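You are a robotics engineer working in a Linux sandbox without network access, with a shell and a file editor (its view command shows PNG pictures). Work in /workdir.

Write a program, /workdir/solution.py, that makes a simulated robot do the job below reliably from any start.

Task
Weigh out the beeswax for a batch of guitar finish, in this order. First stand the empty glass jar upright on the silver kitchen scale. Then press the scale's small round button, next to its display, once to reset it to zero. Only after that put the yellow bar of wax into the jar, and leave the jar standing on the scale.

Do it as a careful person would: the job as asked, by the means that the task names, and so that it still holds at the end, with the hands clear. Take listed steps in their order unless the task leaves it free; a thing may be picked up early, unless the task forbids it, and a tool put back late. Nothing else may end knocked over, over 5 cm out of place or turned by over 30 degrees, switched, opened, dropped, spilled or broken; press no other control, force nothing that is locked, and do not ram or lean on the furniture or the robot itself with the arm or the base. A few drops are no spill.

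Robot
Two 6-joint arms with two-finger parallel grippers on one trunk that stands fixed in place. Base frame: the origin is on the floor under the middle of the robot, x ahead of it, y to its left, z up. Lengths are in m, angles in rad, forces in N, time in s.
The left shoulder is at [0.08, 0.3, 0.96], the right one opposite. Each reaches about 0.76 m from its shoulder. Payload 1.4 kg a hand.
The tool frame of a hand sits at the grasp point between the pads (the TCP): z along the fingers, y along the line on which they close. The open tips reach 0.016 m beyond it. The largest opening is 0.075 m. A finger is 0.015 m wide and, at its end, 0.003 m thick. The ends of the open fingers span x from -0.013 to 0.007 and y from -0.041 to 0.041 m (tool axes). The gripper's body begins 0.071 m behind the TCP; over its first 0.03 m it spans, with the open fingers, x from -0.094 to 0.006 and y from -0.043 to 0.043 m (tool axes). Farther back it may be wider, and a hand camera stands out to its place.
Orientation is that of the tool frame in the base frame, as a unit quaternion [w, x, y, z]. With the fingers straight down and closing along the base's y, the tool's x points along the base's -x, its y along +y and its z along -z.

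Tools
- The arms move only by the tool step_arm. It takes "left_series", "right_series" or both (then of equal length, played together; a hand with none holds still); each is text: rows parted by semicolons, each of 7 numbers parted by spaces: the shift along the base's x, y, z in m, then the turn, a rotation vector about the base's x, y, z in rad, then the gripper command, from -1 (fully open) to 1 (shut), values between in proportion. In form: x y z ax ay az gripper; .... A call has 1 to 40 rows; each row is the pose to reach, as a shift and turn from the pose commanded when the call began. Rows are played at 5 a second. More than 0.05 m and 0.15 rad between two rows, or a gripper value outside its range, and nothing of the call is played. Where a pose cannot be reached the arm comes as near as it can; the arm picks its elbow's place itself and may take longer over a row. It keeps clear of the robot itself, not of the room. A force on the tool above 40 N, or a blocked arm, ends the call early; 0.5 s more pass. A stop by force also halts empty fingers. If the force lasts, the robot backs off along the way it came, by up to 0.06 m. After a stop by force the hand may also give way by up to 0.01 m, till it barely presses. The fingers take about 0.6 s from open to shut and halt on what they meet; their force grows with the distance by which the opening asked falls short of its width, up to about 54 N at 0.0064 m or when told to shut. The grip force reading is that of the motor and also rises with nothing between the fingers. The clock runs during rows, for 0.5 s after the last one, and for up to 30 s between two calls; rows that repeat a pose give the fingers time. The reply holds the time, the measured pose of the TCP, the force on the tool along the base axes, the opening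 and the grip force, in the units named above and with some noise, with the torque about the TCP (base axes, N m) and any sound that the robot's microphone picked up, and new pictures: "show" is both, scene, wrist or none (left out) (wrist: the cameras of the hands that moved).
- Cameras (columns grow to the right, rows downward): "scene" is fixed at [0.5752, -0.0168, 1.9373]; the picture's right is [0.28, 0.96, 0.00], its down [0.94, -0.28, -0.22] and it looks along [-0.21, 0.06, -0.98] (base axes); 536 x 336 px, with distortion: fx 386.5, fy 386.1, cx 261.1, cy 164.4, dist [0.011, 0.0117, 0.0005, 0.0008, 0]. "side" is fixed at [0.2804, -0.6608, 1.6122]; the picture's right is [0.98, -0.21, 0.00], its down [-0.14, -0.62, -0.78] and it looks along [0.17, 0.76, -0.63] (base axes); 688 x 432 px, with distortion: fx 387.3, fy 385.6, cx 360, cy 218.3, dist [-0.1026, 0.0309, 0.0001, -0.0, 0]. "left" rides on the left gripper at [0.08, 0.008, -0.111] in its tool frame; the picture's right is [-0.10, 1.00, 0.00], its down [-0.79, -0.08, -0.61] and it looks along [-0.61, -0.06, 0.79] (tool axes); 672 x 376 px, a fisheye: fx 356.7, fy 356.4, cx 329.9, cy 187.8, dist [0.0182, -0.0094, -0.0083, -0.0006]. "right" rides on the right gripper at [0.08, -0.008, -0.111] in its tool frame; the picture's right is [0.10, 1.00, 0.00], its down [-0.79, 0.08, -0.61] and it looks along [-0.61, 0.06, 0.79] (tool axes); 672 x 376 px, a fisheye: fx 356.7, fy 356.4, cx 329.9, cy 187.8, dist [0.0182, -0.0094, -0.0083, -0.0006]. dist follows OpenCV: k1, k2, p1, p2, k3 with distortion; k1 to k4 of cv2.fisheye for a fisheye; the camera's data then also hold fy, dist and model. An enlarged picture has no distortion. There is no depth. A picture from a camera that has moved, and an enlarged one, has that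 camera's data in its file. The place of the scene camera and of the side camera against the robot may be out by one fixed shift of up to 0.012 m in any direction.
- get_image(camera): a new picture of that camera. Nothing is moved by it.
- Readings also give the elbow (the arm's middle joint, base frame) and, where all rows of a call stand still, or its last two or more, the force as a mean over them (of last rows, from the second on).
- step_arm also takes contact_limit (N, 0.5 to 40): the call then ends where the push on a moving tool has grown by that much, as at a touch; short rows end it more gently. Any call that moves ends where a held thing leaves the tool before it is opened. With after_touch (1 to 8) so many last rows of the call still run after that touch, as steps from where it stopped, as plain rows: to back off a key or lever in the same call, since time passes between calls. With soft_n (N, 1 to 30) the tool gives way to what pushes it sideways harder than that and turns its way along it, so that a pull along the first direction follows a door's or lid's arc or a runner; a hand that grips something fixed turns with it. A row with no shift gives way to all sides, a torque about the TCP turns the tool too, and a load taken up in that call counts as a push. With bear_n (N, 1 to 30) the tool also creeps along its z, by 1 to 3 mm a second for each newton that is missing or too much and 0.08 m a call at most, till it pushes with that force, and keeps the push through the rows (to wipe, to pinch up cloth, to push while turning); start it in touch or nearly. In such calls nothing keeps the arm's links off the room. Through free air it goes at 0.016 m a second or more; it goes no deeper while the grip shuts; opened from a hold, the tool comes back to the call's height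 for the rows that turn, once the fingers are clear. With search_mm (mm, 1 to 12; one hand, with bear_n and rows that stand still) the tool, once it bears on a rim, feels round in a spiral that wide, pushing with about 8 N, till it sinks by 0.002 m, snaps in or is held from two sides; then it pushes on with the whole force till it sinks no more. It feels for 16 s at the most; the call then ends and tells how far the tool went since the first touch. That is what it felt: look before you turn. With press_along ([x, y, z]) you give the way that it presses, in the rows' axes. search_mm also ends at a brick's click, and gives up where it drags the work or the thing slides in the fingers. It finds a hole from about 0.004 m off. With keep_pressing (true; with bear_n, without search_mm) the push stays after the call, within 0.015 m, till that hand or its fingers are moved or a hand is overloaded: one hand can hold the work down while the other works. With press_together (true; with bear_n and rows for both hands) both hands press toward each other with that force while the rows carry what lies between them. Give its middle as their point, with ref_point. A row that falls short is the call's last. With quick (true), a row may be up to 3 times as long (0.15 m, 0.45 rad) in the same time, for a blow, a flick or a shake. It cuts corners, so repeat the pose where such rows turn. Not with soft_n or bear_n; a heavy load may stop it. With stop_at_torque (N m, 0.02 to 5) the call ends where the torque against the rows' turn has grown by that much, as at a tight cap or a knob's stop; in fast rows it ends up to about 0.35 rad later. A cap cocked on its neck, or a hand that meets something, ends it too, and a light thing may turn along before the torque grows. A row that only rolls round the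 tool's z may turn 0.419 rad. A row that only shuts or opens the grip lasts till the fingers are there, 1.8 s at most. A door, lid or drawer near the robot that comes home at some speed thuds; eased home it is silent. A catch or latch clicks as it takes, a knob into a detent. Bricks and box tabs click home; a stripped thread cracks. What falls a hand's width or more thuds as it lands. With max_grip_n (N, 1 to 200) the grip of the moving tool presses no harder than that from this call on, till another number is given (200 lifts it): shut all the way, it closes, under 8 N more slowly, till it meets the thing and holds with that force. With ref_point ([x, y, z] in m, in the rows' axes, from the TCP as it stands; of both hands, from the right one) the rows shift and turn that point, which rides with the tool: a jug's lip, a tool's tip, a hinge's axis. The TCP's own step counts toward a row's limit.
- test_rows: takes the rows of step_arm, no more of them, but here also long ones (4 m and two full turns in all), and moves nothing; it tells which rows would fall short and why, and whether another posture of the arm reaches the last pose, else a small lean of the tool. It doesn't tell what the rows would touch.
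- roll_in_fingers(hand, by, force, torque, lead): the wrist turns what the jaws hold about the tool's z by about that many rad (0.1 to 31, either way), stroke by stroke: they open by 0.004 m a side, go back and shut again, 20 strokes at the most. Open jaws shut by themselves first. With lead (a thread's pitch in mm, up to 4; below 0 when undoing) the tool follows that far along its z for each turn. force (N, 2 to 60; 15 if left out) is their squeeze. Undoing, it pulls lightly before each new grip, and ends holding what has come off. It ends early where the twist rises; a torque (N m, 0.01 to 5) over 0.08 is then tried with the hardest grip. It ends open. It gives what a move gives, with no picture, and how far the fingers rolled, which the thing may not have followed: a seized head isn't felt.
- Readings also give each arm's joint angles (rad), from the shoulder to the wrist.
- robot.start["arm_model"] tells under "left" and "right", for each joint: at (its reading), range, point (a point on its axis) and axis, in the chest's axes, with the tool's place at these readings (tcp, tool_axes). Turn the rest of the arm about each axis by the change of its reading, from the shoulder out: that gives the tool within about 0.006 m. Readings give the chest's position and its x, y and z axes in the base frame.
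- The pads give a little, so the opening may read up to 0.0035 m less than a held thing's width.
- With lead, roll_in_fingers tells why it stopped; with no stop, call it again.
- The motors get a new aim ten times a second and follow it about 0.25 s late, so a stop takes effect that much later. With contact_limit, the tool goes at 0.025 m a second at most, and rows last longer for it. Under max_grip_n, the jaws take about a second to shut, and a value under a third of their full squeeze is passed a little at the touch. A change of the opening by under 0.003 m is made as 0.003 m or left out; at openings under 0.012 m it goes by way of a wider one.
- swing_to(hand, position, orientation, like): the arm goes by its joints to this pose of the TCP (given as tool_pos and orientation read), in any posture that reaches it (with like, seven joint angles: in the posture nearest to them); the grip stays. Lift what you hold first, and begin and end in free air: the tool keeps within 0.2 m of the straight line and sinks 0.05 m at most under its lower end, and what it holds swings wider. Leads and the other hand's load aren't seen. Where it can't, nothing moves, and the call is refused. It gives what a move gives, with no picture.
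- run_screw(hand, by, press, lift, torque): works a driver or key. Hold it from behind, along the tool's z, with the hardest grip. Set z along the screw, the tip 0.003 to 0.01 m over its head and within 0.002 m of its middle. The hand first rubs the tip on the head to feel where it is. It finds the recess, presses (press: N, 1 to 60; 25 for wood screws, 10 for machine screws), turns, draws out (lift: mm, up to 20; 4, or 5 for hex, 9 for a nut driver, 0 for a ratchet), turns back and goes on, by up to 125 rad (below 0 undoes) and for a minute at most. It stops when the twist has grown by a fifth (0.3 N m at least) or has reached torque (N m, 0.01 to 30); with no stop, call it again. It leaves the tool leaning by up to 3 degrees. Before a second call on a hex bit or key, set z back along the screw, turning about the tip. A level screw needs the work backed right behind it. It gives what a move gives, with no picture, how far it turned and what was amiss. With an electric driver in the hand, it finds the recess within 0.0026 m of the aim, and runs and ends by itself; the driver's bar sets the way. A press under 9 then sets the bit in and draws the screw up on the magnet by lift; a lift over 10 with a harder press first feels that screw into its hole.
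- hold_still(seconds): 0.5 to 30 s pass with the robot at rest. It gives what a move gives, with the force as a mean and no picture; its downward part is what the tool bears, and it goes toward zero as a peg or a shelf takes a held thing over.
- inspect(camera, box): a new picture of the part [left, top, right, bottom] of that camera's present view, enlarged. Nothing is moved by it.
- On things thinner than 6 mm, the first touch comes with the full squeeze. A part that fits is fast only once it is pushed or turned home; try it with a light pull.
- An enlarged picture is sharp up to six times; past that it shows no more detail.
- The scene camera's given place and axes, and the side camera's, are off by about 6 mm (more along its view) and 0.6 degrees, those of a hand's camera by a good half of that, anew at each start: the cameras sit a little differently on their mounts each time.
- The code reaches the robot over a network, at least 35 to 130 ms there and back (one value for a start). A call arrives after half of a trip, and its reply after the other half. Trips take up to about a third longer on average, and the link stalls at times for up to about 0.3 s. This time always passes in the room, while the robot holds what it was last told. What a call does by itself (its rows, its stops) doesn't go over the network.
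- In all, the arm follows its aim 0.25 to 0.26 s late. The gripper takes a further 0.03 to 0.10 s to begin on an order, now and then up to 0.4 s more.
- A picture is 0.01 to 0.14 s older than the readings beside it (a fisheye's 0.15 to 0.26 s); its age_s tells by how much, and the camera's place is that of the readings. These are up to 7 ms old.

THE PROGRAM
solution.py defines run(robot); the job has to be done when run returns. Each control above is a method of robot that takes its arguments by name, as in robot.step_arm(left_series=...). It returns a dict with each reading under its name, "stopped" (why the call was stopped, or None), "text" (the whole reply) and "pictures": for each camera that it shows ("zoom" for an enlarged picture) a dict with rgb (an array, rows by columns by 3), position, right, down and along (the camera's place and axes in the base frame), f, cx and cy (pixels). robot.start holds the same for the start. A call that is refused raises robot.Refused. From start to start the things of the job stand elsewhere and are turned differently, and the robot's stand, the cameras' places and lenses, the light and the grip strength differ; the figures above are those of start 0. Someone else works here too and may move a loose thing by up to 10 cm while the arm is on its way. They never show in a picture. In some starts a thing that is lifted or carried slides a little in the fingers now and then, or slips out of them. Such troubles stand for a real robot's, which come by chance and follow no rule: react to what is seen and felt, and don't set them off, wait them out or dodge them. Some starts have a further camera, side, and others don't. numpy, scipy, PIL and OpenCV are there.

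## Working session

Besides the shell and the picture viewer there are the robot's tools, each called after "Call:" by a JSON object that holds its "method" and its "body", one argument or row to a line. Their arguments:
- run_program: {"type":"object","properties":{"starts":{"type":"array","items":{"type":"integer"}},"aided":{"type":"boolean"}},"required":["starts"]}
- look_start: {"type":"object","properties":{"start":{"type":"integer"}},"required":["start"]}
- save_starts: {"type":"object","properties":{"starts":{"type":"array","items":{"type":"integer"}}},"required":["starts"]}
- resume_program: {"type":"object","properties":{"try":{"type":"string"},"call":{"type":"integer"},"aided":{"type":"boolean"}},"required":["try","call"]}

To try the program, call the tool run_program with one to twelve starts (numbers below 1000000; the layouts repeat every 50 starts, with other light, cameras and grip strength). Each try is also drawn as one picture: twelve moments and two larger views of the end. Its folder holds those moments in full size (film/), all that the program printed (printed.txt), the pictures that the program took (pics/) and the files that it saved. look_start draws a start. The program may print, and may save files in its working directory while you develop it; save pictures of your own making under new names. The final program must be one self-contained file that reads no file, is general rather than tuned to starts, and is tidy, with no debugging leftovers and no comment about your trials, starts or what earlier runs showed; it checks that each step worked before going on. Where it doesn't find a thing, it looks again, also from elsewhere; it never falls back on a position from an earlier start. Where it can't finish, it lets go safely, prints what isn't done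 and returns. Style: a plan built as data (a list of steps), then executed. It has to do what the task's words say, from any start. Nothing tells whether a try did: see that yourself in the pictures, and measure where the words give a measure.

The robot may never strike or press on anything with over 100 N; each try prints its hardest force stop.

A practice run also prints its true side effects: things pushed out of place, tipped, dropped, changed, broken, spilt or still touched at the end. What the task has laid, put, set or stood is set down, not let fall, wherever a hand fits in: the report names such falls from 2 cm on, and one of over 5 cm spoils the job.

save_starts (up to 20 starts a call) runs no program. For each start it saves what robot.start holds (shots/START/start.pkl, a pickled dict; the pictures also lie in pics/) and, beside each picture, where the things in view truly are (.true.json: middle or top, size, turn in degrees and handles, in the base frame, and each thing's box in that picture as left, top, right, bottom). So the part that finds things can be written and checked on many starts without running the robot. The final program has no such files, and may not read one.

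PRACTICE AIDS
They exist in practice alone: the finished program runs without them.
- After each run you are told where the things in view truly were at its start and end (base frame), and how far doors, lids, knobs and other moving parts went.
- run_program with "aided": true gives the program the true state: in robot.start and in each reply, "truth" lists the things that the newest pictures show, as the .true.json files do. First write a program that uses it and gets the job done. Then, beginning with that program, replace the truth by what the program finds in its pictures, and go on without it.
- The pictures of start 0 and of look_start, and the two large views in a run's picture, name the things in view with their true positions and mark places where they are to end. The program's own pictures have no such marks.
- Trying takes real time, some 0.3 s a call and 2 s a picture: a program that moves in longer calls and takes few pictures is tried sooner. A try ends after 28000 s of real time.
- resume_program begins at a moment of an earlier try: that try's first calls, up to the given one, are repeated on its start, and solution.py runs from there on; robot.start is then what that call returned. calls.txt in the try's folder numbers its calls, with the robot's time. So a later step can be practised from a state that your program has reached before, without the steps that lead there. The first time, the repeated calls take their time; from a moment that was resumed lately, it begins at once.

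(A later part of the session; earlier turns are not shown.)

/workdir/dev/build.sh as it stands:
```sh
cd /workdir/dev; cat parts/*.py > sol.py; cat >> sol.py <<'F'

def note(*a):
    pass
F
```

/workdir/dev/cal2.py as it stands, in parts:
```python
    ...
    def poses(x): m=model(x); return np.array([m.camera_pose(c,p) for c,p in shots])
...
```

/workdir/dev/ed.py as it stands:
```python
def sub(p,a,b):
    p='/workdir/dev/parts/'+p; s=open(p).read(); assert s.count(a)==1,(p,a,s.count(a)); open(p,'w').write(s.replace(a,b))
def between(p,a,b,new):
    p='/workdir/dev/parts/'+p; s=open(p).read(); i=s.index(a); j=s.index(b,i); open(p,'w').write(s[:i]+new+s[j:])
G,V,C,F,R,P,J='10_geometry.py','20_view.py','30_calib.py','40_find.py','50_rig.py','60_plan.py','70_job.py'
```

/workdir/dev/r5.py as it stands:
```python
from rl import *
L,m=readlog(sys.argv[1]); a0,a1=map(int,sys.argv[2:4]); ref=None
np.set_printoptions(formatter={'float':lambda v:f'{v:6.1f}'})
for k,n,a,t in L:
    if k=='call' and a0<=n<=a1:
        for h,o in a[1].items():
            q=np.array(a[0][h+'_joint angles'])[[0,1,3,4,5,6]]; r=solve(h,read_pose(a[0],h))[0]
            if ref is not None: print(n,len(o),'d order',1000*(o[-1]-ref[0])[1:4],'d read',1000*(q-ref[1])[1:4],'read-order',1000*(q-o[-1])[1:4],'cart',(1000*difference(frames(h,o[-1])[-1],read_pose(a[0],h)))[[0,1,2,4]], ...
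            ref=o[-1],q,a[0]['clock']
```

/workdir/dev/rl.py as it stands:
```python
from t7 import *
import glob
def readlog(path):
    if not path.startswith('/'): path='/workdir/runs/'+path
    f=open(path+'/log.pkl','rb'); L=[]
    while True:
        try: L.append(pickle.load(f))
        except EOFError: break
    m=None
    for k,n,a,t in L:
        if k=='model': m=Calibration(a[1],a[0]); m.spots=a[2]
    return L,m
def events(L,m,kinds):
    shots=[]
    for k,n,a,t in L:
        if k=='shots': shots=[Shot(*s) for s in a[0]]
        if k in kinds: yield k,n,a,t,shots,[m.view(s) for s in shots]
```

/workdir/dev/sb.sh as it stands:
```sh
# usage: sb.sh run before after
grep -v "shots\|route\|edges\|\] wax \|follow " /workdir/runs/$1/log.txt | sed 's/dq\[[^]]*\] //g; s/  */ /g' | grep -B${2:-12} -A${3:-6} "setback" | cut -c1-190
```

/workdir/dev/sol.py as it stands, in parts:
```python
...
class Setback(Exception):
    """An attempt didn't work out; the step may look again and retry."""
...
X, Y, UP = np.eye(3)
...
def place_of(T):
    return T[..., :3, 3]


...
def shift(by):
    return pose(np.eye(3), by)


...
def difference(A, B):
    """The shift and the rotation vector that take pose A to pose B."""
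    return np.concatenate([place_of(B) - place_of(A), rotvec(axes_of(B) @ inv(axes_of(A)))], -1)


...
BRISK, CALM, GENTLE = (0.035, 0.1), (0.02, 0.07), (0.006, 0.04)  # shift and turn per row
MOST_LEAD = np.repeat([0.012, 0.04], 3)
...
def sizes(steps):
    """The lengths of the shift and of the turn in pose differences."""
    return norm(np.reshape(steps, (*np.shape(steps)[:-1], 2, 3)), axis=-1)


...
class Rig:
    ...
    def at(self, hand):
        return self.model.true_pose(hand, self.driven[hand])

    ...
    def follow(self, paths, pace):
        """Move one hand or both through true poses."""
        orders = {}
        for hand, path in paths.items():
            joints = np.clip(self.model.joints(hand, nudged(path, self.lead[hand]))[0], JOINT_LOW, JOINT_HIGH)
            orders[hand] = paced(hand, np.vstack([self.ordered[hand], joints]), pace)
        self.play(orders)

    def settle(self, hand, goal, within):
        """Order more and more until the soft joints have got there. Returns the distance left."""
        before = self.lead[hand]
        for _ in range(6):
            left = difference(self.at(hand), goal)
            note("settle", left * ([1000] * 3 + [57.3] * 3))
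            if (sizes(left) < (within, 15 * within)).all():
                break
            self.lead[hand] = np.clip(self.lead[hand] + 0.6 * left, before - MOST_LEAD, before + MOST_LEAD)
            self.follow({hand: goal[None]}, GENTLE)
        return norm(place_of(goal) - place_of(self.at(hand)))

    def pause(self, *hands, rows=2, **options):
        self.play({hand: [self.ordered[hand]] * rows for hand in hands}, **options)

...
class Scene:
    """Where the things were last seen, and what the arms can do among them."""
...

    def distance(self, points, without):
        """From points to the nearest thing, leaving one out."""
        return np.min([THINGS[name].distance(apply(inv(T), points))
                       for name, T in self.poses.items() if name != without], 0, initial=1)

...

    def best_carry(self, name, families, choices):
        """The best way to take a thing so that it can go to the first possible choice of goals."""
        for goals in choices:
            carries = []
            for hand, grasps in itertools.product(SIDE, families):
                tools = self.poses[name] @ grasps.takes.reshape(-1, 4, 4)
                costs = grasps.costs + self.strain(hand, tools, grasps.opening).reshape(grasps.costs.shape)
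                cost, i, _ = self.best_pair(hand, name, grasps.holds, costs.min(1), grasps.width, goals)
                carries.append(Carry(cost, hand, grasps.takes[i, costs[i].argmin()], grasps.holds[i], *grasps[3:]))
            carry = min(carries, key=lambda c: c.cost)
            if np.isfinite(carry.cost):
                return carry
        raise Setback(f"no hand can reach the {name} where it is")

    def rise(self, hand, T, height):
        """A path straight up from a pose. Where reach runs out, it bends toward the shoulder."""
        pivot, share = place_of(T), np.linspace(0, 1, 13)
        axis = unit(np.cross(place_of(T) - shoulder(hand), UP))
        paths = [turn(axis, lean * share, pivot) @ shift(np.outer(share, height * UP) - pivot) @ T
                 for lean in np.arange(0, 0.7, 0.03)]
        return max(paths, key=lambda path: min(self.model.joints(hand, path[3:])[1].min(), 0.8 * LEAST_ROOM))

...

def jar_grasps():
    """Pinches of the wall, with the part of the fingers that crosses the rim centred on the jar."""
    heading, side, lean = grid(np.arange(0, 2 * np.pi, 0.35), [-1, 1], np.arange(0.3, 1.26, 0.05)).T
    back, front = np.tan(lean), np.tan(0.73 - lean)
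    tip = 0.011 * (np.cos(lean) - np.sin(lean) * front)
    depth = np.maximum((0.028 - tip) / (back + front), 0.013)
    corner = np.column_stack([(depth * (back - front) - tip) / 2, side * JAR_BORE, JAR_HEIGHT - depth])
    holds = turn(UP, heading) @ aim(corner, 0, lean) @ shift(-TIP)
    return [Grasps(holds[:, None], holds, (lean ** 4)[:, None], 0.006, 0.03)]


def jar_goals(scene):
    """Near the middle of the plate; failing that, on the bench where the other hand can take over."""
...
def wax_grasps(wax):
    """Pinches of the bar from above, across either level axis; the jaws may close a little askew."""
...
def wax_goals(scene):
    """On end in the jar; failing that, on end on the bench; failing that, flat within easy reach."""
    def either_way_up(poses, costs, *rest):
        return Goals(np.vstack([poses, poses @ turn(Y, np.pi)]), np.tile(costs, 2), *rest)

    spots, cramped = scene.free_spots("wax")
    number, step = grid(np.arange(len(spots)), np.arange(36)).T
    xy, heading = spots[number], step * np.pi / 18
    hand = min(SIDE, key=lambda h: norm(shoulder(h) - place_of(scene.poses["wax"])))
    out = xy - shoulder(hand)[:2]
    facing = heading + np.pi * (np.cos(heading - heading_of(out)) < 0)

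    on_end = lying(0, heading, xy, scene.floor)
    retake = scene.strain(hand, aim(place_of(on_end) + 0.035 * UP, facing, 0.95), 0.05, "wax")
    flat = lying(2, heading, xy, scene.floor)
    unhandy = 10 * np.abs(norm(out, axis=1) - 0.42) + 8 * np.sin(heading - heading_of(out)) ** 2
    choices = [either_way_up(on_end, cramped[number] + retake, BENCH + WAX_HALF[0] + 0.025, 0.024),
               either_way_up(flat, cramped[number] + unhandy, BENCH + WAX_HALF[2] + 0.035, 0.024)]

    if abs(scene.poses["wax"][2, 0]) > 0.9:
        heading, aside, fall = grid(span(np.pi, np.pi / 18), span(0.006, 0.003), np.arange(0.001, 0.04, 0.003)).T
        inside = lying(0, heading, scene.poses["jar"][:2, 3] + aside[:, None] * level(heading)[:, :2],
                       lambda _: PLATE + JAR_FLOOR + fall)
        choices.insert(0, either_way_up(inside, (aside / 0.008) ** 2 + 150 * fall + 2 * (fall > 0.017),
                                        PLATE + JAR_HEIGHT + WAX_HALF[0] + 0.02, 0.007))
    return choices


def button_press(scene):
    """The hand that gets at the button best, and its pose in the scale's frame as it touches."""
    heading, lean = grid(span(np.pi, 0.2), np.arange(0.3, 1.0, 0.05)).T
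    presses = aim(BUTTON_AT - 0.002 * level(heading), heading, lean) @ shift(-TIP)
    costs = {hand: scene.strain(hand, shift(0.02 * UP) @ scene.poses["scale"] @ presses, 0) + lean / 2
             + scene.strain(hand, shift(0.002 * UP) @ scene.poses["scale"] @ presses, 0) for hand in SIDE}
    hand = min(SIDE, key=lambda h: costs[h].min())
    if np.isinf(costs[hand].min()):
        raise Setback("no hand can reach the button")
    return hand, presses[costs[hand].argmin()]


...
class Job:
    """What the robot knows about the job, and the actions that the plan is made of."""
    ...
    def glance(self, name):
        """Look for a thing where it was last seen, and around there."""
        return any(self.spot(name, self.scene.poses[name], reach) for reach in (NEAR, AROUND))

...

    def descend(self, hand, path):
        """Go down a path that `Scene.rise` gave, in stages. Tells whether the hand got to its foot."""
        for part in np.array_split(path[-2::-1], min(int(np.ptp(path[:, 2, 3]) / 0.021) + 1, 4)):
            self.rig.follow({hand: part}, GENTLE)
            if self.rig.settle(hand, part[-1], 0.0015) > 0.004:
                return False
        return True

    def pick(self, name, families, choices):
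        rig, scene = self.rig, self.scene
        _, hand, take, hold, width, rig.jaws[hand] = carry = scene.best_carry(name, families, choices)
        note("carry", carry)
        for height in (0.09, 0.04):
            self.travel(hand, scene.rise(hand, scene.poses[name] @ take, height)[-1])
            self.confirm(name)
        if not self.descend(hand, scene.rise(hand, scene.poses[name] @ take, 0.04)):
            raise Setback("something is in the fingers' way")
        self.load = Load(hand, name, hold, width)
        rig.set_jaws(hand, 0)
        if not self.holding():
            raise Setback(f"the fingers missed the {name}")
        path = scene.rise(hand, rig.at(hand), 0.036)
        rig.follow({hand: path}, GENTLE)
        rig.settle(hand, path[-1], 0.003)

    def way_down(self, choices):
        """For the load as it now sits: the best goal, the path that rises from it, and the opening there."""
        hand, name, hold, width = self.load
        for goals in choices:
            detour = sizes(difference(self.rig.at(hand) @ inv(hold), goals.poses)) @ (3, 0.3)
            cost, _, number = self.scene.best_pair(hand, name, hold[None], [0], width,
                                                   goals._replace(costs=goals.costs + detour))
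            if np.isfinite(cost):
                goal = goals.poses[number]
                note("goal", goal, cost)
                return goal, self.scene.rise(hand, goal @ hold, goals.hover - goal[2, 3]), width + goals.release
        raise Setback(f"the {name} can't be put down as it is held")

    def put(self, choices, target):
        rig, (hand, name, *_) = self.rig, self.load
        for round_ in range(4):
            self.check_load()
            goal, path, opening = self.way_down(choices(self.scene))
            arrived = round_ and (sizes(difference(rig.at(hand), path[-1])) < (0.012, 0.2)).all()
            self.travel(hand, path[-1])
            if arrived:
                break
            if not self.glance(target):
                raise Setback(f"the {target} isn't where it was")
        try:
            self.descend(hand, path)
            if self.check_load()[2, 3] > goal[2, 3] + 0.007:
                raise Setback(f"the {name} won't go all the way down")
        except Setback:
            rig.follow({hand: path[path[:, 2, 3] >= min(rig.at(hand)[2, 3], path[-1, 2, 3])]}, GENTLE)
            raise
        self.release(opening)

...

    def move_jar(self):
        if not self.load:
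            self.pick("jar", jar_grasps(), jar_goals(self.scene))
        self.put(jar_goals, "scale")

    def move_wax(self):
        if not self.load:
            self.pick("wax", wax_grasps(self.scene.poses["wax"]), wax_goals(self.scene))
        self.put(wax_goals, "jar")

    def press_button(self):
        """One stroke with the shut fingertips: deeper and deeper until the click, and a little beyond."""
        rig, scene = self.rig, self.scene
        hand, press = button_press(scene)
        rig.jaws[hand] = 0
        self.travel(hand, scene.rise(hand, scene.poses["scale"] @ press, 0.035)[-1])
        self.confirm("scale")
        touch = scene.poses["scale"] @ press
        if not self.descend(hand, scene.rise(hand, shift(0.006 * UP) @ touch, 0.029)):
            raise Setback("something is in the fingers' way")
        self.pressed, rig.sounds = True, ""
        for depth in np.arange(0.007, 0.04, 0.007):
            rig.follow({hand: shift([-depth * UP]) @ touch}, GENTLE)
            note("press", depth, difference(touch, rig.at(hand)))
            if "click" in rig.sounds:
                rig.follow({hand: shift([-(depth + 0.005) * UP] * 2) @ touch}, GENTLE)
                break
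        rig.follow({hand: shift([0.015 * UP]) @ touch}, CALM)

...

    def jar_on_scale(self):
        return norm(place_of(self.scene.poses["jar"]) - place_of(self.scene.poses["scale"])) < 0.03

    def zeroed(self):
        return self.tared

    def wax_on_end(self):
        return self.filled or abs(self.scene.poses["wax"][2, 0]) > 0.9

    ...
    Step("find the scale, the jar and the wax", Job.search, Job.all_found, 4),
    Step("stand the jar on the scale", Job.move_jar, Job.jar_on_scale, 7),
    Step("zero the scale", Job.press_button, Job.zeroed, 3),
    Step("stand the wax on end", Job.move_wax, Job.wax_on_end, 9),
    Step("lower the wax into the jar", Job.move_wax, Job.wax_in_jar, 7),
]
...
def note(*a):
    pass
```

```bash
cd /workdir; cp solution.py dev/wrapper.py; cat > solution.py <<'F'
def run(robot):
    g=1-2*0.053/0.075
    def show(r): print(r['clock'],r['right_tool_pos'],r['right_grip_width'],r['right_finger_force'],r['stopped'])
    r=robot.step_arm(right_series=f"0 0 -0.005 0 0 0 {g};0 0 -0.008 0 0 0 {g}"); show(r)
    r=robot.step_arm(right_series="0 0 0 0 0 0 1;"*3+"0 0 0 0 0 0 1",max_grip_n=35,show="wrist"); show(r)
    r=robot.step_arm(right_series=";".join(f"0 0 {0.006*k} 0 0 0 1" for k in range(1,11)),show="wrist"); show(r)
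    r=robot.step_arm(right_series="0 0 0 0 0 0 1;"*3+"0 0 0 0 0 0 1",show="wrist"); show(r)
F
```

```text
(no output)
```

Call:
{"method": "resume_program", "body": {
  "try": "010_start5",
  "call": 281,
  "aided": true
}}

```text
start 5: the program ran to its end; ended at 223 s after 4 calls; force stops 0; side effects: none; picture: runs/011_start5/film.png
truly, at the start (base frame, m): brush jar middle [0.374, 0.236, 0.955], turned -35.0 degrees; kitchen scale middle [0.441, -0.061, 0.909], turned -57.0 degrees; kitchen scale tare button middle [0.399, -0.154, 0.919], slid to -0.0 (shut 0.0, open 0.002); beeswax bar middle [0.497, -0.352, 0.912], turned -135.0 degrees; try square middle [0.662, 0.433, 0.908], turned -88.0 degrees; eraser middle [0.65, 0.3, 0.906], turned -70.0 degrees; pencil middle [0.63, 0.157, 0.904], turned -82.0 degrees
truly, at the end (base frame, m): brush jar middle [0.442, -0.063, 0.973], turned -65.0 degrees; kitchen scale middle [0.441, -0.061, 0.909], turned -57.0 degrees; kitchen scale tare button middle [0.399, -0.154, 0.919], slid to -0.0 (shut 0.0, open 0.002); beeswax bar middle [0.501, -0.351, 0.935], turned -80.0 degrees; guitar drawing middle [0.906, -0.264, 0.901], its own corners [[0.688, 0.341, 0.918], [0.722, -0.846, 0.971], [1.122, -0.859, 0.919], [1.103, 0.344, 0.922]], 100% lying open
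truly, parts that move: kitchen scale tare button slides from 0 (shut) to 2 (open) mm: -0 at the start, -0 to 2 on the way, -0 at the end
217.1 [0.4983, -0.3511, 0.9673] 0.0534 0.1 None
219.7 [0.4982, -0.351, 0.9672] 0.0245 30.8 None
221.6 [0.4968, -0.3509, 1.0088] 0.0 0.1 stopped in row 6 (right hand): the held thing left the tool; the commanded pose is now the measured one
223.0 [0.4967, -0.3512, 1.0088] 0.0 0.1 None
```

```bash
cd /workdir; cp dev/wrapper.py solution.py; sh dev/sb.sh 010_start14 34 1 | cut -c1-120; echo ------; sh dev/sb.sh 010_start3 30 1 | cut -c1-120
```

```text
[165] held jar ok at [652. -24.2 972.9] moved [ 0.5 -2. 0. 0. 0. -0. ] up 0.3 | err [ 4. -1.2 -0.1] tilt 0 foot [0.918, 
[166] call t=119.0 l n4 [ 623.4 -47.9 1050.1] F[-3.4 1.8 -1.6] w26.2 g0.1 {'max_grip_n': 35} 
[167] call t=121.2 l n8 [ 620.6 -46.2 1081.2] F[ 4.9 -2.9 0. ] w26.2 g0.1 
[168] call t=124.9 l n15 [ 261.6 278.6 1175.5] F[ 1.9 -2.6 2.1] w26.2 g0.1 
[168] settle [-1.6 2.4 1.3 -0.2 -0.2 0.1]
[169] call t=125.9 l n2 [ 261.5 278.7 1175.6] F[ 0.8 -2.1 -0.6] w26.2 g0.1 
[173] spot scale 0.015 ok at [671.3 -21.8 918. ] moved [0. 0. 0. 0. 0. 0.] up 0.0 | err [ 3.3 -0.8 9. ] tilt 0 foot [0.9
[177] spot jar 0.015 ok at [651.6 -23.9 973. ] moved [-0.7 0.3 0.1 -0.1 0.3 45.1] up 0.0 | err [ 2.6 -0.9 0. ] tilt 0 fo
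[181] inside []
[184] spot wax 0.015 ok at [ 447.9 -208.9 912.5] moved [ 0.2 0.1 0. -0. -0. -0.2] up 0.0 | err [ 2.9 -0.9 0.5] tilt 0 fo
[188] display (Counter({'##0': 4}),)
[188] step zero the scale
[189] call t=132.7 r n13 [576.3 -88.4 976.9] F[-4.8 -3.1 0.3] w0.0 g41.0 
[189] settle [ 0.7 6.3 -4.8 -0.1 0.5 0.3]
[190] call t=133.5 r n1 [576.5 -83.2 973.4] F[-11.4 -4.4 -4.8] w0.0 g40.9 
[190] settle [ 0.5 1.1 -1.2 -0.1 0. -0.1]
[194] spot scale 0.015 ok at [671.3 -21.2 918. ] moved [0. 0.5 0. 0. 0. 0.3] up 0.0 | err [ 3.3 -0.3 9. ] tilt 0 foot [0
[195] call t=135.5 r n3 [578.5 -81.7 964.7] F[ 0.5 -0.8 1.3] w0.0 g41.4 
[195] settle [-1.2 -0.4 -7. -0.3 0.3 0.1]
[196] call t=136.3 r n1 [577.6 -82.1 957.8] F[0.4 0.3 2.4] w0.0 g41.9 
[196] settle [-0.3 -0. -0.1 -0.1 -0.1 0.1]
[197] call t=137.5 r n3 [579. -81.4 945.1] F[0.6 0.3 2.6] w0.0 g40.8 
[197] settle [-1.8 -0.7 -1.9 -0.1 -0.1 0.1]
[198] call t=138.3 r n1 [577.5 -82.1 940.8] F[1.4 1.2 1.1] w0.0 g41.2 
[198] settle [-0.3 -0.1 2.4 0.1 -0.4 0.1]
[199] call t=139.1 r n1 [577.5 -82. 939.3] F[2. 0.9 1.1] w0.0 g41.3 
[199] settle [-0.3 -0.2 3.9 0.1 -0.3 0.1]
[200] call t=139.9 r n1 [577.6 -82.3 936.9] F[4.7 2.4 1. ] w0.0 g41.3 
[200] settle [-0.3 -0.2 6.3 0.1 -0.2 -0. ]
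[201] call t=140.7 r n1 [577.4 -82. 937.3] F[2.9 1.2 0.2] w0.0 g41.4 
[201] settle [-0.2 -0.1 5.9 0.1 -0.2 -0. ]
[202] call t=141.5 r n1 [577.5 -82. 937.4] F[ 0.6 0.7 -2.3] w0.0 g41.2 
[202] settle [-0.3 -0.2 5.8 0.1 -0.2 -0. ]
[203] call t=142.3 r n1 [576.3 -82.9 937.6] F[-4.8 -1.2 -3.2] w0.0 g40.9 
[203] setback something is in the fingers' way
[204] call t=147.9 r n25 [ 566.8 -84.5 1088.8] F[-5.8 -3.3 -4.8] w0.0 g41.0 
--
[391] call t=293.7 r n1 [ 644.9 -28. 1085. ] F[1.9 0.5 0.3] w24.5 g32.4 
[391] settle [-1.6 -0.2 11.2 0.6 -1. -0.3]
[392] call t=294.7 r n2 [ 645.5 -28.4 1090.8] F[11.2 4.2 4. ] w24.5 g33.2 
[392] settle [-2.2 0.4 5.3 0.1 -0.4 0.3]
[393] call t=295.6 r n1 [ 645.4 -29.1 1089.4] F[-6.5 -2.8 -6.1] w24.5 g33.0 
[393] settle [-1.9 0.6 6.7 0.2 -0.6 0.3]
[394] call t=296.3 r n1 [ 642.8 -28.9 1094.9] F[8.2 2.3 2.1] w24.5 g33.0 
[394] settle [ 0.3 1.2 1.2 0.1 -0.1 0.3]
[395] call t=297.2 r n1 [ 642.5 -29.6 1101.6] F[5.4 3. 0.8] w24.5 g33.4 
[395] settle [ 1.3 0.4 -5.5 -0.3 0.3 -0.1]
[396] call t=298.0 r n1 [ 643.1 -27.9 1098.6] F[5. 1.1 2.2] w24.5 g33.0 
[397] call t=299.4 r n4 [ 646.7 -25.2 1083.8] F[-1.9 -0.5 -1.3] w24.5 g32.8 
[397] settle [ 0.2 -0.7 -9.8 -0.5 1. 0. ]
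[398] call t=300.2 r n1 [ 646.1 -25.4 1071.2] F[5.1 1.5 2. ] w24.5 g32.7 
[398] settle [ 0.8 -0.6 2.8 0.1 -0.4 -0. ]
[399] call t=301.0 r n1 [ 646.1 -26.7 1075.3] F[-6.1 -3.3 -4. ] w24.5 g32.5 
[399] settle [ 1.2 -0.2 -1.3 0. -0.2 0. ]
[400] call t=301.9 r n1 [ 647.4 -27.5 1075.1] F[10.5 4.6 4.1] w24.5 g33.1 
[400] settle [ 0.5 -0.7 -1.1 -0.1 0. -0.1]
[401] call t=303.4 r n4 [ 648.6 -25.2 1060.3] F[7. 3.4 2. ] w24.5 g33.2 
[401] settle [ 1. -0.7 -8.6 -0.5 0.7 -0.2]
[402] call t=304.1 r n1 [ 648.5 -25.3 1050.2] F[6.9 3.4 3.3] w24.5 g32.7 
[402] settle [ 1.2 -0.8 1.5 -0.1 -0.1 -0.2]
[403] call t=304.9 r n1 [ 649. -26.7 1050. ] F[-13.6 -4.7 -6.5] w24.5 g32.9 
[403] settle [ 1.2 -0.6 1.7 -0. -0.1 -0.2]
[404] call t=305.7 r n1 [ 650.9 -25.4 1053.4] F[3.2 1.3 0.2] w24.5 g33.2 
[404] settle [-0.9 -1.3 -1.7 -0.1 0.2 -0.2]
[405] call t=306.5 r n1 [ 651.1 -25.8 1047.6] F[7.7 2.9 3.3] w24.5 g32.7 
[405] settle [-1. -1.3 4.1 0.1 -0.2 -0.2]
[406] call t=307.4 r n1 [ 650.9 -26. 1048.7] F[7.1 3.4 1.9] w24.5 g33.0 
[406] settle [-1. -0.5 3. 0.2 -0.1 0.1]
[407] call t=308.1 r n1 [ 650.2 -26.1 1043.7] F[6.9 2.8 0.7] w24.5 g32.4 
[411] held wax ok at [ 651.4 -23. 1007.3] moved [-0.6 0.6 -0.2 -0.2 0.9 2.6] up 0.5 | err [3.4 0. 0.3] tilt 90 foot [0.9
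[412] call t=312.1 r n14 [ 641.5 -31.9 1105.1] F[ 1.4 0.6 -2.4] w24.5 g33.2 
[412] setback the wax won't go all the way down
[412] step lower the wax into the jar
------
[293] inside []
[297] spot wax 0.015 ok at [ 600.4 -276. 935. ] moved [ 0.4 0.4 -0.4 0.3 0.4 -1.1] up 0.0 | err [ 0.4 0. -0. ] tilt 90 f
[301] display (Counter({'0': 3}),)
[301] step lower the wax into the jar
[301] carry right cost 8.7 w 0.025
[302] call t=228.3 r n11 [ 599.6 -274.4 1074.6] F[-10.1 0.8 -7.6] w52.5 g0.1 
[302] settle [-1.3 1.5 -1.7 0.2 0.3 0.7]
[305] spot wax 0.015 ok at [ 600.5 -275.9 935. ] moved [0.1 0.1 0. 0. 0. 1.3] up 0.0 | err [0.5 0.1 0. ] tilt 90 foot [0
[306] call t=231.0 r n2 [ 601.8 -276.2 1021.9] F[11.3 -0.6 4.5] w52.5 g0.1 
[306] settle [-2.7 0.8 1.4 0.2 -0. 0.8]
[307] call t=231.9 r n1 [ 600.3 -274.7 1019.5] F[6.9 0.2 2.6] w52.5 g0.1 
[307] settle [-1.2 -0.7 3.7 -0.1 -0.4 -0.1]
[308] call t=232.7 r n1 [ 599.6 -275.6 1019.6] F[ 6.6 -0.2 1.7] w52.5 g0.0 
[308] settle [-0.5 0.2 3.6 -0.1 -0.4 -0. ]
[309] call t=233.5 r n1 [ 598.5 -275. 1023.1] F[ 5.8 -0.3 1.4] w52.5 g0.0 
[309] settle [ 0.6 -0.1 0.1 -0.1 -0.1 -0.2]
[313] spot wax 0.015 ok at [ 600.8 -275.3 935. ] moved [ 0.3 0.6 0. -0. -0. -1.2] up 0.0 | err [0.8 0.7 0. ] tilt 90 foo
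[314] call t=236.9 r n4 [ 597. -274.3 1001.8] F[12.8 -0.8 3.4] w52.5 g0.1 
[314] settle [ 2.5 1.7 1.5 0. -0.4 -0.4]
[315] call t=237.7 r n1 [ 598.1 -273.6 1003. ] F[ 3.6 -1.4 0.9] w52.5 g0.1 
[315] settle [ 1.3 1. 0.4 -0.2 0.2 -0.3]
[316] call t=238.5 r n1 [ 598.2 -273.3 1005.2] F[-2.2 -0.1 -1.2] w52.5 g0.0 
[316] settle [ 1.2 0.8 -1.8 -0.2 0.2 0. ]
[317] call t=239.4 r n1 [ 598.1 -272.3 1005.1] F[-1.7 -0.5 -2.1] w52.5 g0.1 
[317] settle [ 1.3 -0.2 -1.7 -0.1 0.2 0. ]
[318] call t=240.2 r n1 [ 599.1 -272.3 1007.4] F[-5.8 -0.6 -3.8] w52.5 g0.1 
[318] settle [ 0.3 -0.2 -4. 0.1 0.5 0. ]
[319] call t=241.0 r n1 [ 599.1 -272.6 1008.9] F[-7.8 -1.1 -2.9] w52.5 g0.1 
[319] settle [ 0.3 -0.3 -5.5 0.1 0.5 0. ]
[320] call t=241.8 r n1 [ 600. -272.9 1009.4] F[ 1. -0.1 1.8] w52.5 g0.1 
[320] setback something is in the fingers' way
[321] call t=245.5 r n15 [ 597.2 -270.4 1092.3] F[-9.9 1.1 -6.3] w52.5 g0.1 
```

```bash
cd /workdir/dev; python3 r5.py 010_start14 189 203; echo; python3 r5.py 010_start3 306 320; echo;  python3 r5.py 010_start14 390 407
```

```text
190 1 d order [  13.6  -13.5    4.6] d read [  17.0  -18.0    7.0] read-order [ -18.7   18.8   -6.8] cart [  -1.5   -3.7    4.0   -5.0] F [ -11.4   -4.4   -4.8] dt 0.8
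195 3 d order [   1.2   55.4  -56.6] d read [   6.0   30.0  -40.0] read-order [ -13.9   -6.6    9.7] cart [   0.3   -2.3    9.8  -10.8] F [   0.5   -0.8    1.3] dt 2.0
196 1 d order [   1.4   12.0   -8.8] d read [   5.0   10.0   -8.0] read-order [ -10.3   -8.6   10.5] cart [   0.2   -2.4    7.1   -6.3] F [   0.4    0.3    2.4] dt 0.8
197 3 d order [   4.3   50.5  -54.8] d read [   8.0   39.0  -46.0] read-order [  -6.6  -20.1   19.4] cart [   1.7   -1.7    8.9   -6.3] F [   0.6    0.3    2.6] dt 1.2
198 1 d order [  -5.5   14.1   -9.6] d read [   0.0   14.0   -9.0] read-order [  -1.1  -20.3   19.9] cart [   1.2   -1.9    5.8    0.1] F [   1.4    1.2    1.1] dt 0.8
199 1 d order [  -5.3    5.3   -4.4] d read [  -1.0    8.0   -8.0] read-order [   3.2  -17.5   16.3] cart [   1.4   -1.8    2.8    2.6] F [   2.0    0.9    1.1] dt 0.8
200 1 d order [  -4.8    0.4    1.1] d read [   0.0   13.0  -14.0] read-order [   8.0   -4.9    1.2] cart [   1.7   -2.0   -1.9    3.9] F [   4.7    2.4    1.0] dt 0.8
201 1 d order [  -4.5   -6.4    8.6] d read [   0.0    0.0    0.0] read-order [  12.5    1.6   -7.4] cart [   1.7   -1.6   -5.3    6.0] F [   2.9    1.2    0.2] dt 0.8
202 1 d order [  -4.1   -6.2    7.9] d read [  -2.0   -2.0    1.0] read-order [  14.6    5.8  -14.3] cart [   1.9   -1.5   -8.7    8.0] F [   0.6    0.7   -2.3] dt 0.8
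203 1 d order [  -3.7   -0.7    2.0] d read [   2.0   -5.0   14.0] read-order [  20.3    1.4   -2.3] cart [   0.9   -2.3  -10.5   17.9] F [  -4.8   -1.2   -3.2] dt 0.8

307 1 d order [  -5.4    5.3    2.4] d read [   0.0    7.0    1.0] read-order [  15.3   -9.0   -4.0] cart [   3.0   -0.9   -4.4    6.2] F [   6.9    0.2    2.6] dt 0.9
308 1 d order [  -6.2    2.5   -0.0] d read [   0.0    0.0    4.0] read-order [  21.5  -11.5   -0.0] cart [   3.0   -1.4   -6.6   10.8] F [   6.6   -0.2    1.7] dt 0.8
309 1 d order [  -4.6    0.5   -0.3] d read [  -9.0    3.0    0.0] read-order [  17.1   -9.1    0.3] cart [   2.2   -0.9   -5.3    9.6] F [   5.8   -0.3    1.4] dt 0.8
314 4 d order [ -23.1  118.3 -102.8] d read [ -23.0  119.0  -93.0] read-order [  17.2   -8.4   10.1] cart [   0.2   -0.8   -6.7   15.4] F [  12.8   -0.8    3.4] dt 3.4
315 1 d order [   1.4   -3.3   -4.6] d read [  -9.0   16.0  -22.0] read-order [   6.8   10.9   -7.3] cart [  -0.1   -1.2   -6.4    9.4] F [   3.6   -1.4    0.9] dt 0.8
316 1 d order [   5.1   -9.8    5.4] d read [   0.0   -7.0    5.0] read-order [   1.8   13.7   -7.7] cart [  -0.8   -1.5   -4.4    6.3] F [  -2.2   -0.1   -1.2] dt 0.8
317 1 d order [   5.7   -6.1    2.9] d read [   0.0    0.0    0.0] read-order [  -3.9   19.9  -10.6] cart [  -1.7   -1.0   -3.4    3.8] F [  -1.7   -0.5   -2.1] dt 0.9
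318 1 d order [   6.3   -7.4    3.9] d read [   0.0   -9.0    3.0] read-order [ -10.2   18.3  -11.5] cart [  -1.5   -0.9   -0.1   -2.9] F [  -5.8   -0.6   -3.8] dt 0.8
319 1 d order [   5.0   -0.4    0.3] d read [   2.0   -7.0    6.0] read-order [ -13.2   11.6   -5.8] cart [  -1.7   -1.0    3.8   -7.6] F [  -7.8   -1.1   -2.9] dt 0.8
320 1 d order [   4.4    4.2   -3.8] d read [   0.0    0.0   -4.0] read-order [ -17.6    7.4   -6.0] cart [  -1.0   -1.1    7.6  -17.1] F [   1.0   -0.1    1.8] dt 0.8

391 1 d order [ -10.1   26.9  -14.6] d read [  -5.0   54.0  -26.0] read-order [  14.1   -2.0   21.2] cart [  -1.2   -0.5  -11.9   28.8] F [   1.9    0.5    0.3] dt 0.8
392 2 d order [  -7.3   -5.3    0.7] d read [   0.0  -13.0    2.0] read-order [  21.4   -9.7   22.5] cart [   0.3   -0.7  -12.8   28.4] F [  11.2    4.2    4.0] dt 1.0
393 1 d order [  -5.5   -0.6    2.5] d read [   1.0   -1.0    3.0] read-order [  27.8  -10.1   23.0] cart [   1.5   -1.6  -17.4   36.0] F [  -6.5   -2.8   -6.1] dt 0.9
394 1 d order [  -5.6   -1.6    0.7] d read [ -21.0   22.0  -10.0] read-order [  12.4   13.5   12.2] cart [   0.1   -1.8  -15.9   33.4] F [   8.2    2.3    2.1] dt 0.7
395 1 d order [   4.1   -8.2    2.7] d read [   2.0  -26.0   16.0] read-order [  10.3   -4.3   25.5] cart [  -0.4   -3.3   -9.6   27.7] F [   5.4    3.0    0.8] dt 0.9
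396 1 d order [   2.4    6.2   -4.6] d read [   0.0   16.0  -16.0] read-order [   7.9    5.5   14.1] cart [  -0.6   -1.8   -9.3   24.1] F [   5.0    1.1    2.2] dt 0.8
397 4 d order [  33.4    1.6    2.5] d read [  38.0  -31.0   16.0] read-order [  12.5  -27.2   27.6] cart [  -0.8   -0.8   -2.0   11.7] F [  -1.9   -0.5   -1.3] dt 1.4
398 1 d order [   3.0    9.3   -0.1] d read [   2.0   31.0   -7.0] read-order [  11.5   -5.4   20.8] cart [  -1.5   -0.6   -8.8   25.3] F [   5.1    1.5    2.0] dt 0.8
399 1 d order [   1.7   -7.5    2.3] d read [   4.0  -21.0   14.0] read-order [  13.7  -18.9   32.5] cart [  -1.9   -1.6   -6.4   26.2] F [  -6.1   -3.3   -4.0] dt 0.8
400 1 d order [  -1.2    7.2   -8.0] d read [  -4.0    7.0   -9.0] read-order [  11.0  -19.2   31.5] cart [  -1.4   -2.2   -5.8   24.0] F [  10.5    4.6    4.1] dt 0.9
401 4 d order [  25.8   16.0   -4.3] d read [  18.0   14.0   -7.0] read-order [   3.2  -21.2   28.8] cart [  -2.4   -1.0    1.7   12.0] F [   7.0    3.4    2.0] dt 1.5
402 1 d order [   5.8    3.5   -0.3] d read [   1.0   26.0  -11.0] read-order [  -1.6    1.2   18.0] cart [  -3.1   -0.6   -3.2   19.1] F [   6.9    3.4    3.3] dt 0.7
403 1 d order [   5.7  -13.8    7.3] d read [   4.0   -5.0    4.0] read-order [  -3.3   10.1   14.7] cart [  -3.4   -1.6   -4.3   20.2] F [ -13.6   -4.7   -6.5] dt 0.8
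404 1 d order [   7.2  -17.1    9.0] d read [  19.0  -45.0   19.0] read-order [   8.4  -17.9   24.8] cart [  -2.2    0.1   -1.9   15.2] F [   3.2    1.3    0.2] dt 0.8
405 1 d order [  -6.6   14.4   -5.3] d read [  -2.0   20.0  -10.0] read-order [  13.0  -12.3   20.0] cart [  -1.5    0.5   -6.7   20.8] F [   7.7    2.9    3.3] dt 0.8
406 1 d order [  -6.4    3.9   -0.3] d read [   0.0   -5.0    3.0] read-order [  19.4  -21.2   23.3] cart [  -1.1    1.0   -8.1   21.6] F [   7.1    3.4    1.9] dt 0.9
407 1 d order [  -4.1    1.5    1.0] d read [  -1.0   18.0   -5.0] read-order [  22.6   -4.7   17.4] cart [  -1.2    1.2  -14.9   32.3] F [   6.9    2.8    0.7] dt 0.7
```

```bash
cd /workdir; grep -h "\] inside\|\] display" runs/010_*/log.txt | grep -v "inside \[\]" | cut -c1-100; grep -h "heard\|\] press" runs/010_start{14,3,0}/log.txt | sed 's/dq\[[^]]*\] //g; s/  */ /g' | cut -c1-150; grep -h "\] goal\|\] carry" runs/010_*/log.txt | sed 's/  */ /g; s/np.float64//' | cut -c1-60 | tr '\n' ' '
```

```text
[58] display (Counter(),)
[102] display (Counter({'0': 4}),)
[176] display (Counter({'##0': 4}),)
[217] display (Counter({'0': 3}),)
[297] display (Counter({'0': 4}),)
[342] display (Counter({'0': 4}),)
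[405] inside [0.004 0.003 0.004 0.005]
[409] display (Counter({'##': 4}),)
[59] display (Counter(),)
[103] display (Counter({'0': 4}),)
[191] display (Counter({'##0': 4}),)
[231] display (Counter({'0': 4}),)
[305] display (Counter({'0': 4}),)
[371] inside [0.004 0.008 0.004 0.009]
[375] display (Counter({'##': 4}),)
[59] display (Counter(),)
[103] display (Counter(),)
[188] display (Counter({'##0': 4}),)
[225] display (Counter({'##0': 3}),)
[266] display (Counter({'0': 4}),)
[350] display (Counter({'0': 4}),)
[467] inside [0.004 0.002 0.006 0.007]
[471] display (Counter({'##': 4}),)
[58] display (Counter(),)
[104] display (Counter({'0': 3, '#': 1}),)
[182] display (Counter({'##0': 3}),)
[218] display (Counter({'0': 3}),)
[301] display (Counter({'0': 3}),)
[343] display (Counter({'0': 3}),)
[416] inside [0.005 0.007 0.008 0.008]
[420] display (Counter({'##': 3}),)
[56] display (Counter(),)
[96] display (Counter({'0': 3}),)
[160] display (Counter({'##0': 3}),)
[200] display (Counter({'0': 3}),)
[264] display (Counter({'0': 3}),)
[306] display (Counter({'0': 3}),)
[352] display (Counter({'0': 3}),)
[417] inside [0.001 0.002 0.001]
[420] display (Counter({'##': 3}),)
[59] display (Counter(),)
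[105] display (Counter({'0': 4}),)
[175] display (Counter({'##0': 4}),)
[212] display (Counter({'0': 4}),)
[292] display (Counter({'0': 4}),)
[364] inside [0.004 0.002 0.003 0.004]
[368] display (Counter({'##': 4}),)
[240] press 7.0 [ 0.8 1. -1.4 1.6 -8.8 0.6] 0.0004
[241] call t=169.3 r n2 [580.6 -82.2 934.2] F[-0.1 -0.8 2.9] w0.0 g41.2 {'heard': 'click'}
[241] press 14.0 [ 2.5 1.9 -3. 5.5 -16.8 2.8] 0.0015
[193] call t=142.2 r n3 [ 524.8 -101.7 942.9] F[ 1.6 -0.2 3.8] w0.0 g39.8 {'heard': 'click'}
[193] press 7.0 [ 1.1 1.1 -3.8 -0.2 -7.5 3. ] 0.002
[192] press 7.0 [ 1.3 1.3 -1. 3.7 -7.1 0.8] 0.0003
[193] call t=134.4 r n2 [442.9 -39.2 933.8] F[2. 1.5 6.7] w0.0 g35.7 {'heard': 'click'}
[193] press 14.0 [ 1.8 1.9 -3.3 6.2 -8.3 1.8] 0.002
[102] carry left cost 1.4 w 0.006 [127] goal [535.2 -3.1 918. ] ((1.975499084954109),) [138] goal [528.5 -0.6 918. ] ((1.4243873467226935),) [217] carry right cost 3.0 w 0.045 [245] goal [ 500. -300. 935.] ((1.465867315094782),) [253] goal [ 525. -300. 935.] ((1.0231418891587982),) [262] goal [ 525. -300. 935.] ((0.9823420770927067),) [297] carry right cost 8.2 w 0.025 [342] carry right cost 8.2 w 0.025 [361] goal [528.2 -2.5 984. ] ((8.370033688059628),) [370] goal [533.2 0.3 978. ] ((7.4247221354194135),) [103] carry left cost 1.6 w 0.006 [132] goal [ 540.5 -141. 918. ] ((1.6952066889435606),) [147] goal [ 539.8 -140.5 918. ] ((0.3149550762143376),) [158] goal [ 539.8 -140.5 918. ] ((0.3761554651367669),) [231] carry right cost 3.2 w 0.045 [263] goal [ 475. -300. 935.] ((1.9333864825265281),) [273] goal [ 475. -300. 935.] ((1.3226587563614909),) [305] carry right cost 5.2 w 0.025 [324] goal [ 539.8 -142.8 975. ] ((6.474220149900479),) [334] goal [ 540.3 -142.8 975. ] ((6.149957584808772),) [103] carry left cost 12.2 w 0.006 [138] goal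 [650.2 -29.4 918. ] ((11.668056220505225),) [154] goal [650.3 -22.3 918. ] ((11.18246552401256),) [266] carry right cost 2.9 w 0.045 [292] goal [ 550. -250. 935.] ((1.9121071710380684),) [302] goal [ 575. -250. 935.] ((1.0353231881602092),) [313] goal [ 575. -250. 935.] ((1.0015474956105916),) [350] carry right cost 10.2 w 0.025 [378] goal [651.8 -23.9 993. ] ((9.092190195443953),) [388] goal [651.6 -23.7 993. ] ((8.802919561718593),) [416] goal [651.6 -23.7 993. ] ((8.66409025548577),) [426] goal [651.6 -23.9 993. ] ((8.761785545041818),) [104] carry left cost 5.2 w 0.006 [133] goal [599. -57. 918.] ((4.738861302196875),) [147] goal [599. -57.2 918. ] ((3.9953073592343205),) [218] carry right cost 3.0 w 0.045 [246] goal [ 600. -250. 935.] ((1.5625585252960994),) [255] goal [ 600. -275. 935.] ((1.0460967998189847),) [266] goal [ 600. -275. 935.] ((0.9711987770895625),) [301] carry right cost 8.7 w 0.025 [343] carry right cost 8.7 w 0.025 [365] goal [601. -56.9 981. ] ((7.463541777772793),) [373] goal [598.4 -58.2 978. ] ((6.627195460365874),) [96] carry left cost 0.5 w 0.006 [118] goal [437. -60. 918.] ((1.2403076710787369),) [132] goal [438. -61. 918.] ((0.21150474207779768),) [200] carry right cost 2.8 w 0.045 [222] goal [ 500. -350. 935.] ((1.4461247008483067),) [231] goal [ 500. -350. 935.] ((0.9589895252488915),) [264] carry right cost 4.8 w 0.025 [306] carry right cost 4.8 w 0.025 [352] carry right cost 4.7 w 0.025 [381] goal [438. -62.4 972. ] ((4.065325501042011),) [391] goal [438.4 -62.9 969. ] ((3.353534583199772),) [105] carry right cost 2.0 w 0.006 [132] goal [ 604. -177.3 918. ] ((1.7871944554147534),) [142] goal [ 604.3 -177. 918. ] ((0.7773135469219685),) [212] carry right cost 3.2 w 0.045 [247] goal [ 575. -350. 935.] ((2.1155157060030976),) [257] goal [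 575. -350. 935.] ((1.3816275351302063),) [292] carry right cost 6.1 w 0.025 [315] goal [ 605.2 -175.4 975. ] ((6.469489557500182),) [324] goal [ 608. -175.7 972. ] ((4.062122276967473),) 
```

```bash
cd /workdir/dev; cat > e1.py <<'F'
from ed import *
between(R,'    def settle(','    def pause(','''    def settle(self, hand, goal, within):
        """Order more and more until the soft joints have got there; the height may be off by twice as much."""
        before = self.lead[hand]
        for _ in range(6):
            left = difference(self.at(hand), goal)
            note("settle", left * ([1000] * 3 + [57.3] * 3))
            if (sizes(left / [1, 1, 2, 15, 15, 15]) < within).all():
                break
            self.lead[hand] = np.clip(self.lead[hand] + 0.6 * left, before - MOST_LEAD, before + MOST_LEAD)
            self.follow({hand: goal[None]}, GENTLE)

''')
between(J,'    def descend(','    def pick(','''    def descend(self, hand, path):
        """Go down a path that `Scene.rise` gave, in stages. Tells whether the hand got to its foot."""
        parts = np.array_split(path[-2::-1], min(int(np.ptp(path[:, 2, 3]) / 0.021) + 1, 4))
        for part in parts:
            self.rig.follow({hand: part}, GENTLE)
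            self.rig.settle(hand, part[-1], 0.0013 if part is parts[-1] else 0.002)
            off = place_of(self.rig.at(hand)) - place_of(part[-1])
            if norm(off[:2]) > 0.005 or off[2] > 0.008:
                return False
        return True

''')
sub(J,'scene.rise(hand, shift(0.006 * UP) @ touch, 0.029)','scene.rise(hand, shift(0.011 * UP) @ touch, 0.024)')
sub(J,'''    def move_jar(self):
        if not self.load:
            self.pick("jar", jar_grasps(), jar_goals(self.scene))
        self.put(jar_goals, "scale")

    def move_wax(self):
        if not self.load:
            self.pick("wax", wax_grasps(self.scene.poses["wax"]), wax_goals(self.scene))
        self.put(wax_goals, "jar")
''','''    def move(self, name):
        """Take a thing one stage nearer to its place. A load that is still held goes first."""
        if not self.load:
            self.pick(name)
        self.put()
''')
sub(J,'''    def pick(self, name, families, choices):
''','''    def pick(self, name):
''')
sub(J,'scene.best_carry(name, families, choices)','scene.best_carry(name)')
sub(J,'def way_down(self, choices):','def way_down(self):')
sub(J,'        for goals in choices:\n','        for goals in MOVES[name].goals(self.scene):\n')
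sub(J,'def put(self, choices, target):','def put(self):')
sub(J,'self.way_down(choices(self.scene))','self.way_down()')
sub(J,'''            if not self.glance(target):
                raise Setback(f"the {target} isn't where it was")''','''            if not self.glance(MOVES[name].target):
                raise Setback(f"the {MOVES[name].target} isn't where it was")''')
sub(P,'def best_carry(self, name, families, choices):','def best_carry(self, name):')
sub(P,'''        for goals in choices:
            carries = []
''','''        families = MOVES[name].grasps(self.poses[name])
        for goals in MOVES[name].goals(self):
            carries = []
''')
sub(P,'def jar_grasps():','def jar_grasps(jar):')
sub(P,'''def button_press(scene):''','''Move = namedtuple("Move", "grasps goals target")
MOVES = {"jar": Move(jar_grasps, jar_goals, "scale"), "wax": Move(wax_grasps, wax_goals, "jar")}


def button_press(scene):''')
sub(P,'''    def distance(self, points, without):''','''    def jar_on_scale(self):
        jar, scale = self.poses["jar"], self.poses["scale"]
        return norm(place_of(jar) - place_of(scale)) < 0.035 and jar[2, 2] > 0.995

    def wax_on_end(self):
        return abs(self.poses["wax"][2, 0]) > 0.9

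    def distance(self, points, without):''')
sub(P,'    if abs(scene.poses["wax"][2, 0]) > 0.9:','    if scene.wax_on_end() and scene.jar_on_scale():')
sub(J,'return norm(place_of(self.scene.poses["jar"]) - place_of(self.scene.poses["scale"])) < 0.03','return self.scene.jar_on_scale()')
sub(J,'abs(self.scene.poses["wax"][2, 0]) > 0.9','self.scene.wax_on_end()')
sub(J,'Job.move_jar,','lambda job: job.move("jar"),')
sub(J,'Job.move_wax, Job.wax_on_end','lambda job: job.move("wax"), Job.wax_on_end')
sub(J,'Job.move_wax, Job.wax_in_jar','lambda job: job.move("wax"), Job.wax_in_jar')
F
python3 e1.py; sh build.sh; python3 -c "import sol"; cat ../solution.py; grep -n "best_carry\|_grasps\|_goals" p1.py
```

```text
import sys; sys.path.insert(0,'/workdir/dev')
from devlog import run
15:    for name,gr,go in (('jar',lambda:jar_grasps(),jar_goals),('wax',lambda:wax_grasps(sc.poses['wax']),wax_goals)):
18:            try: ch=go(sc); c=sc.best_carry(name,gr(),ch)
```

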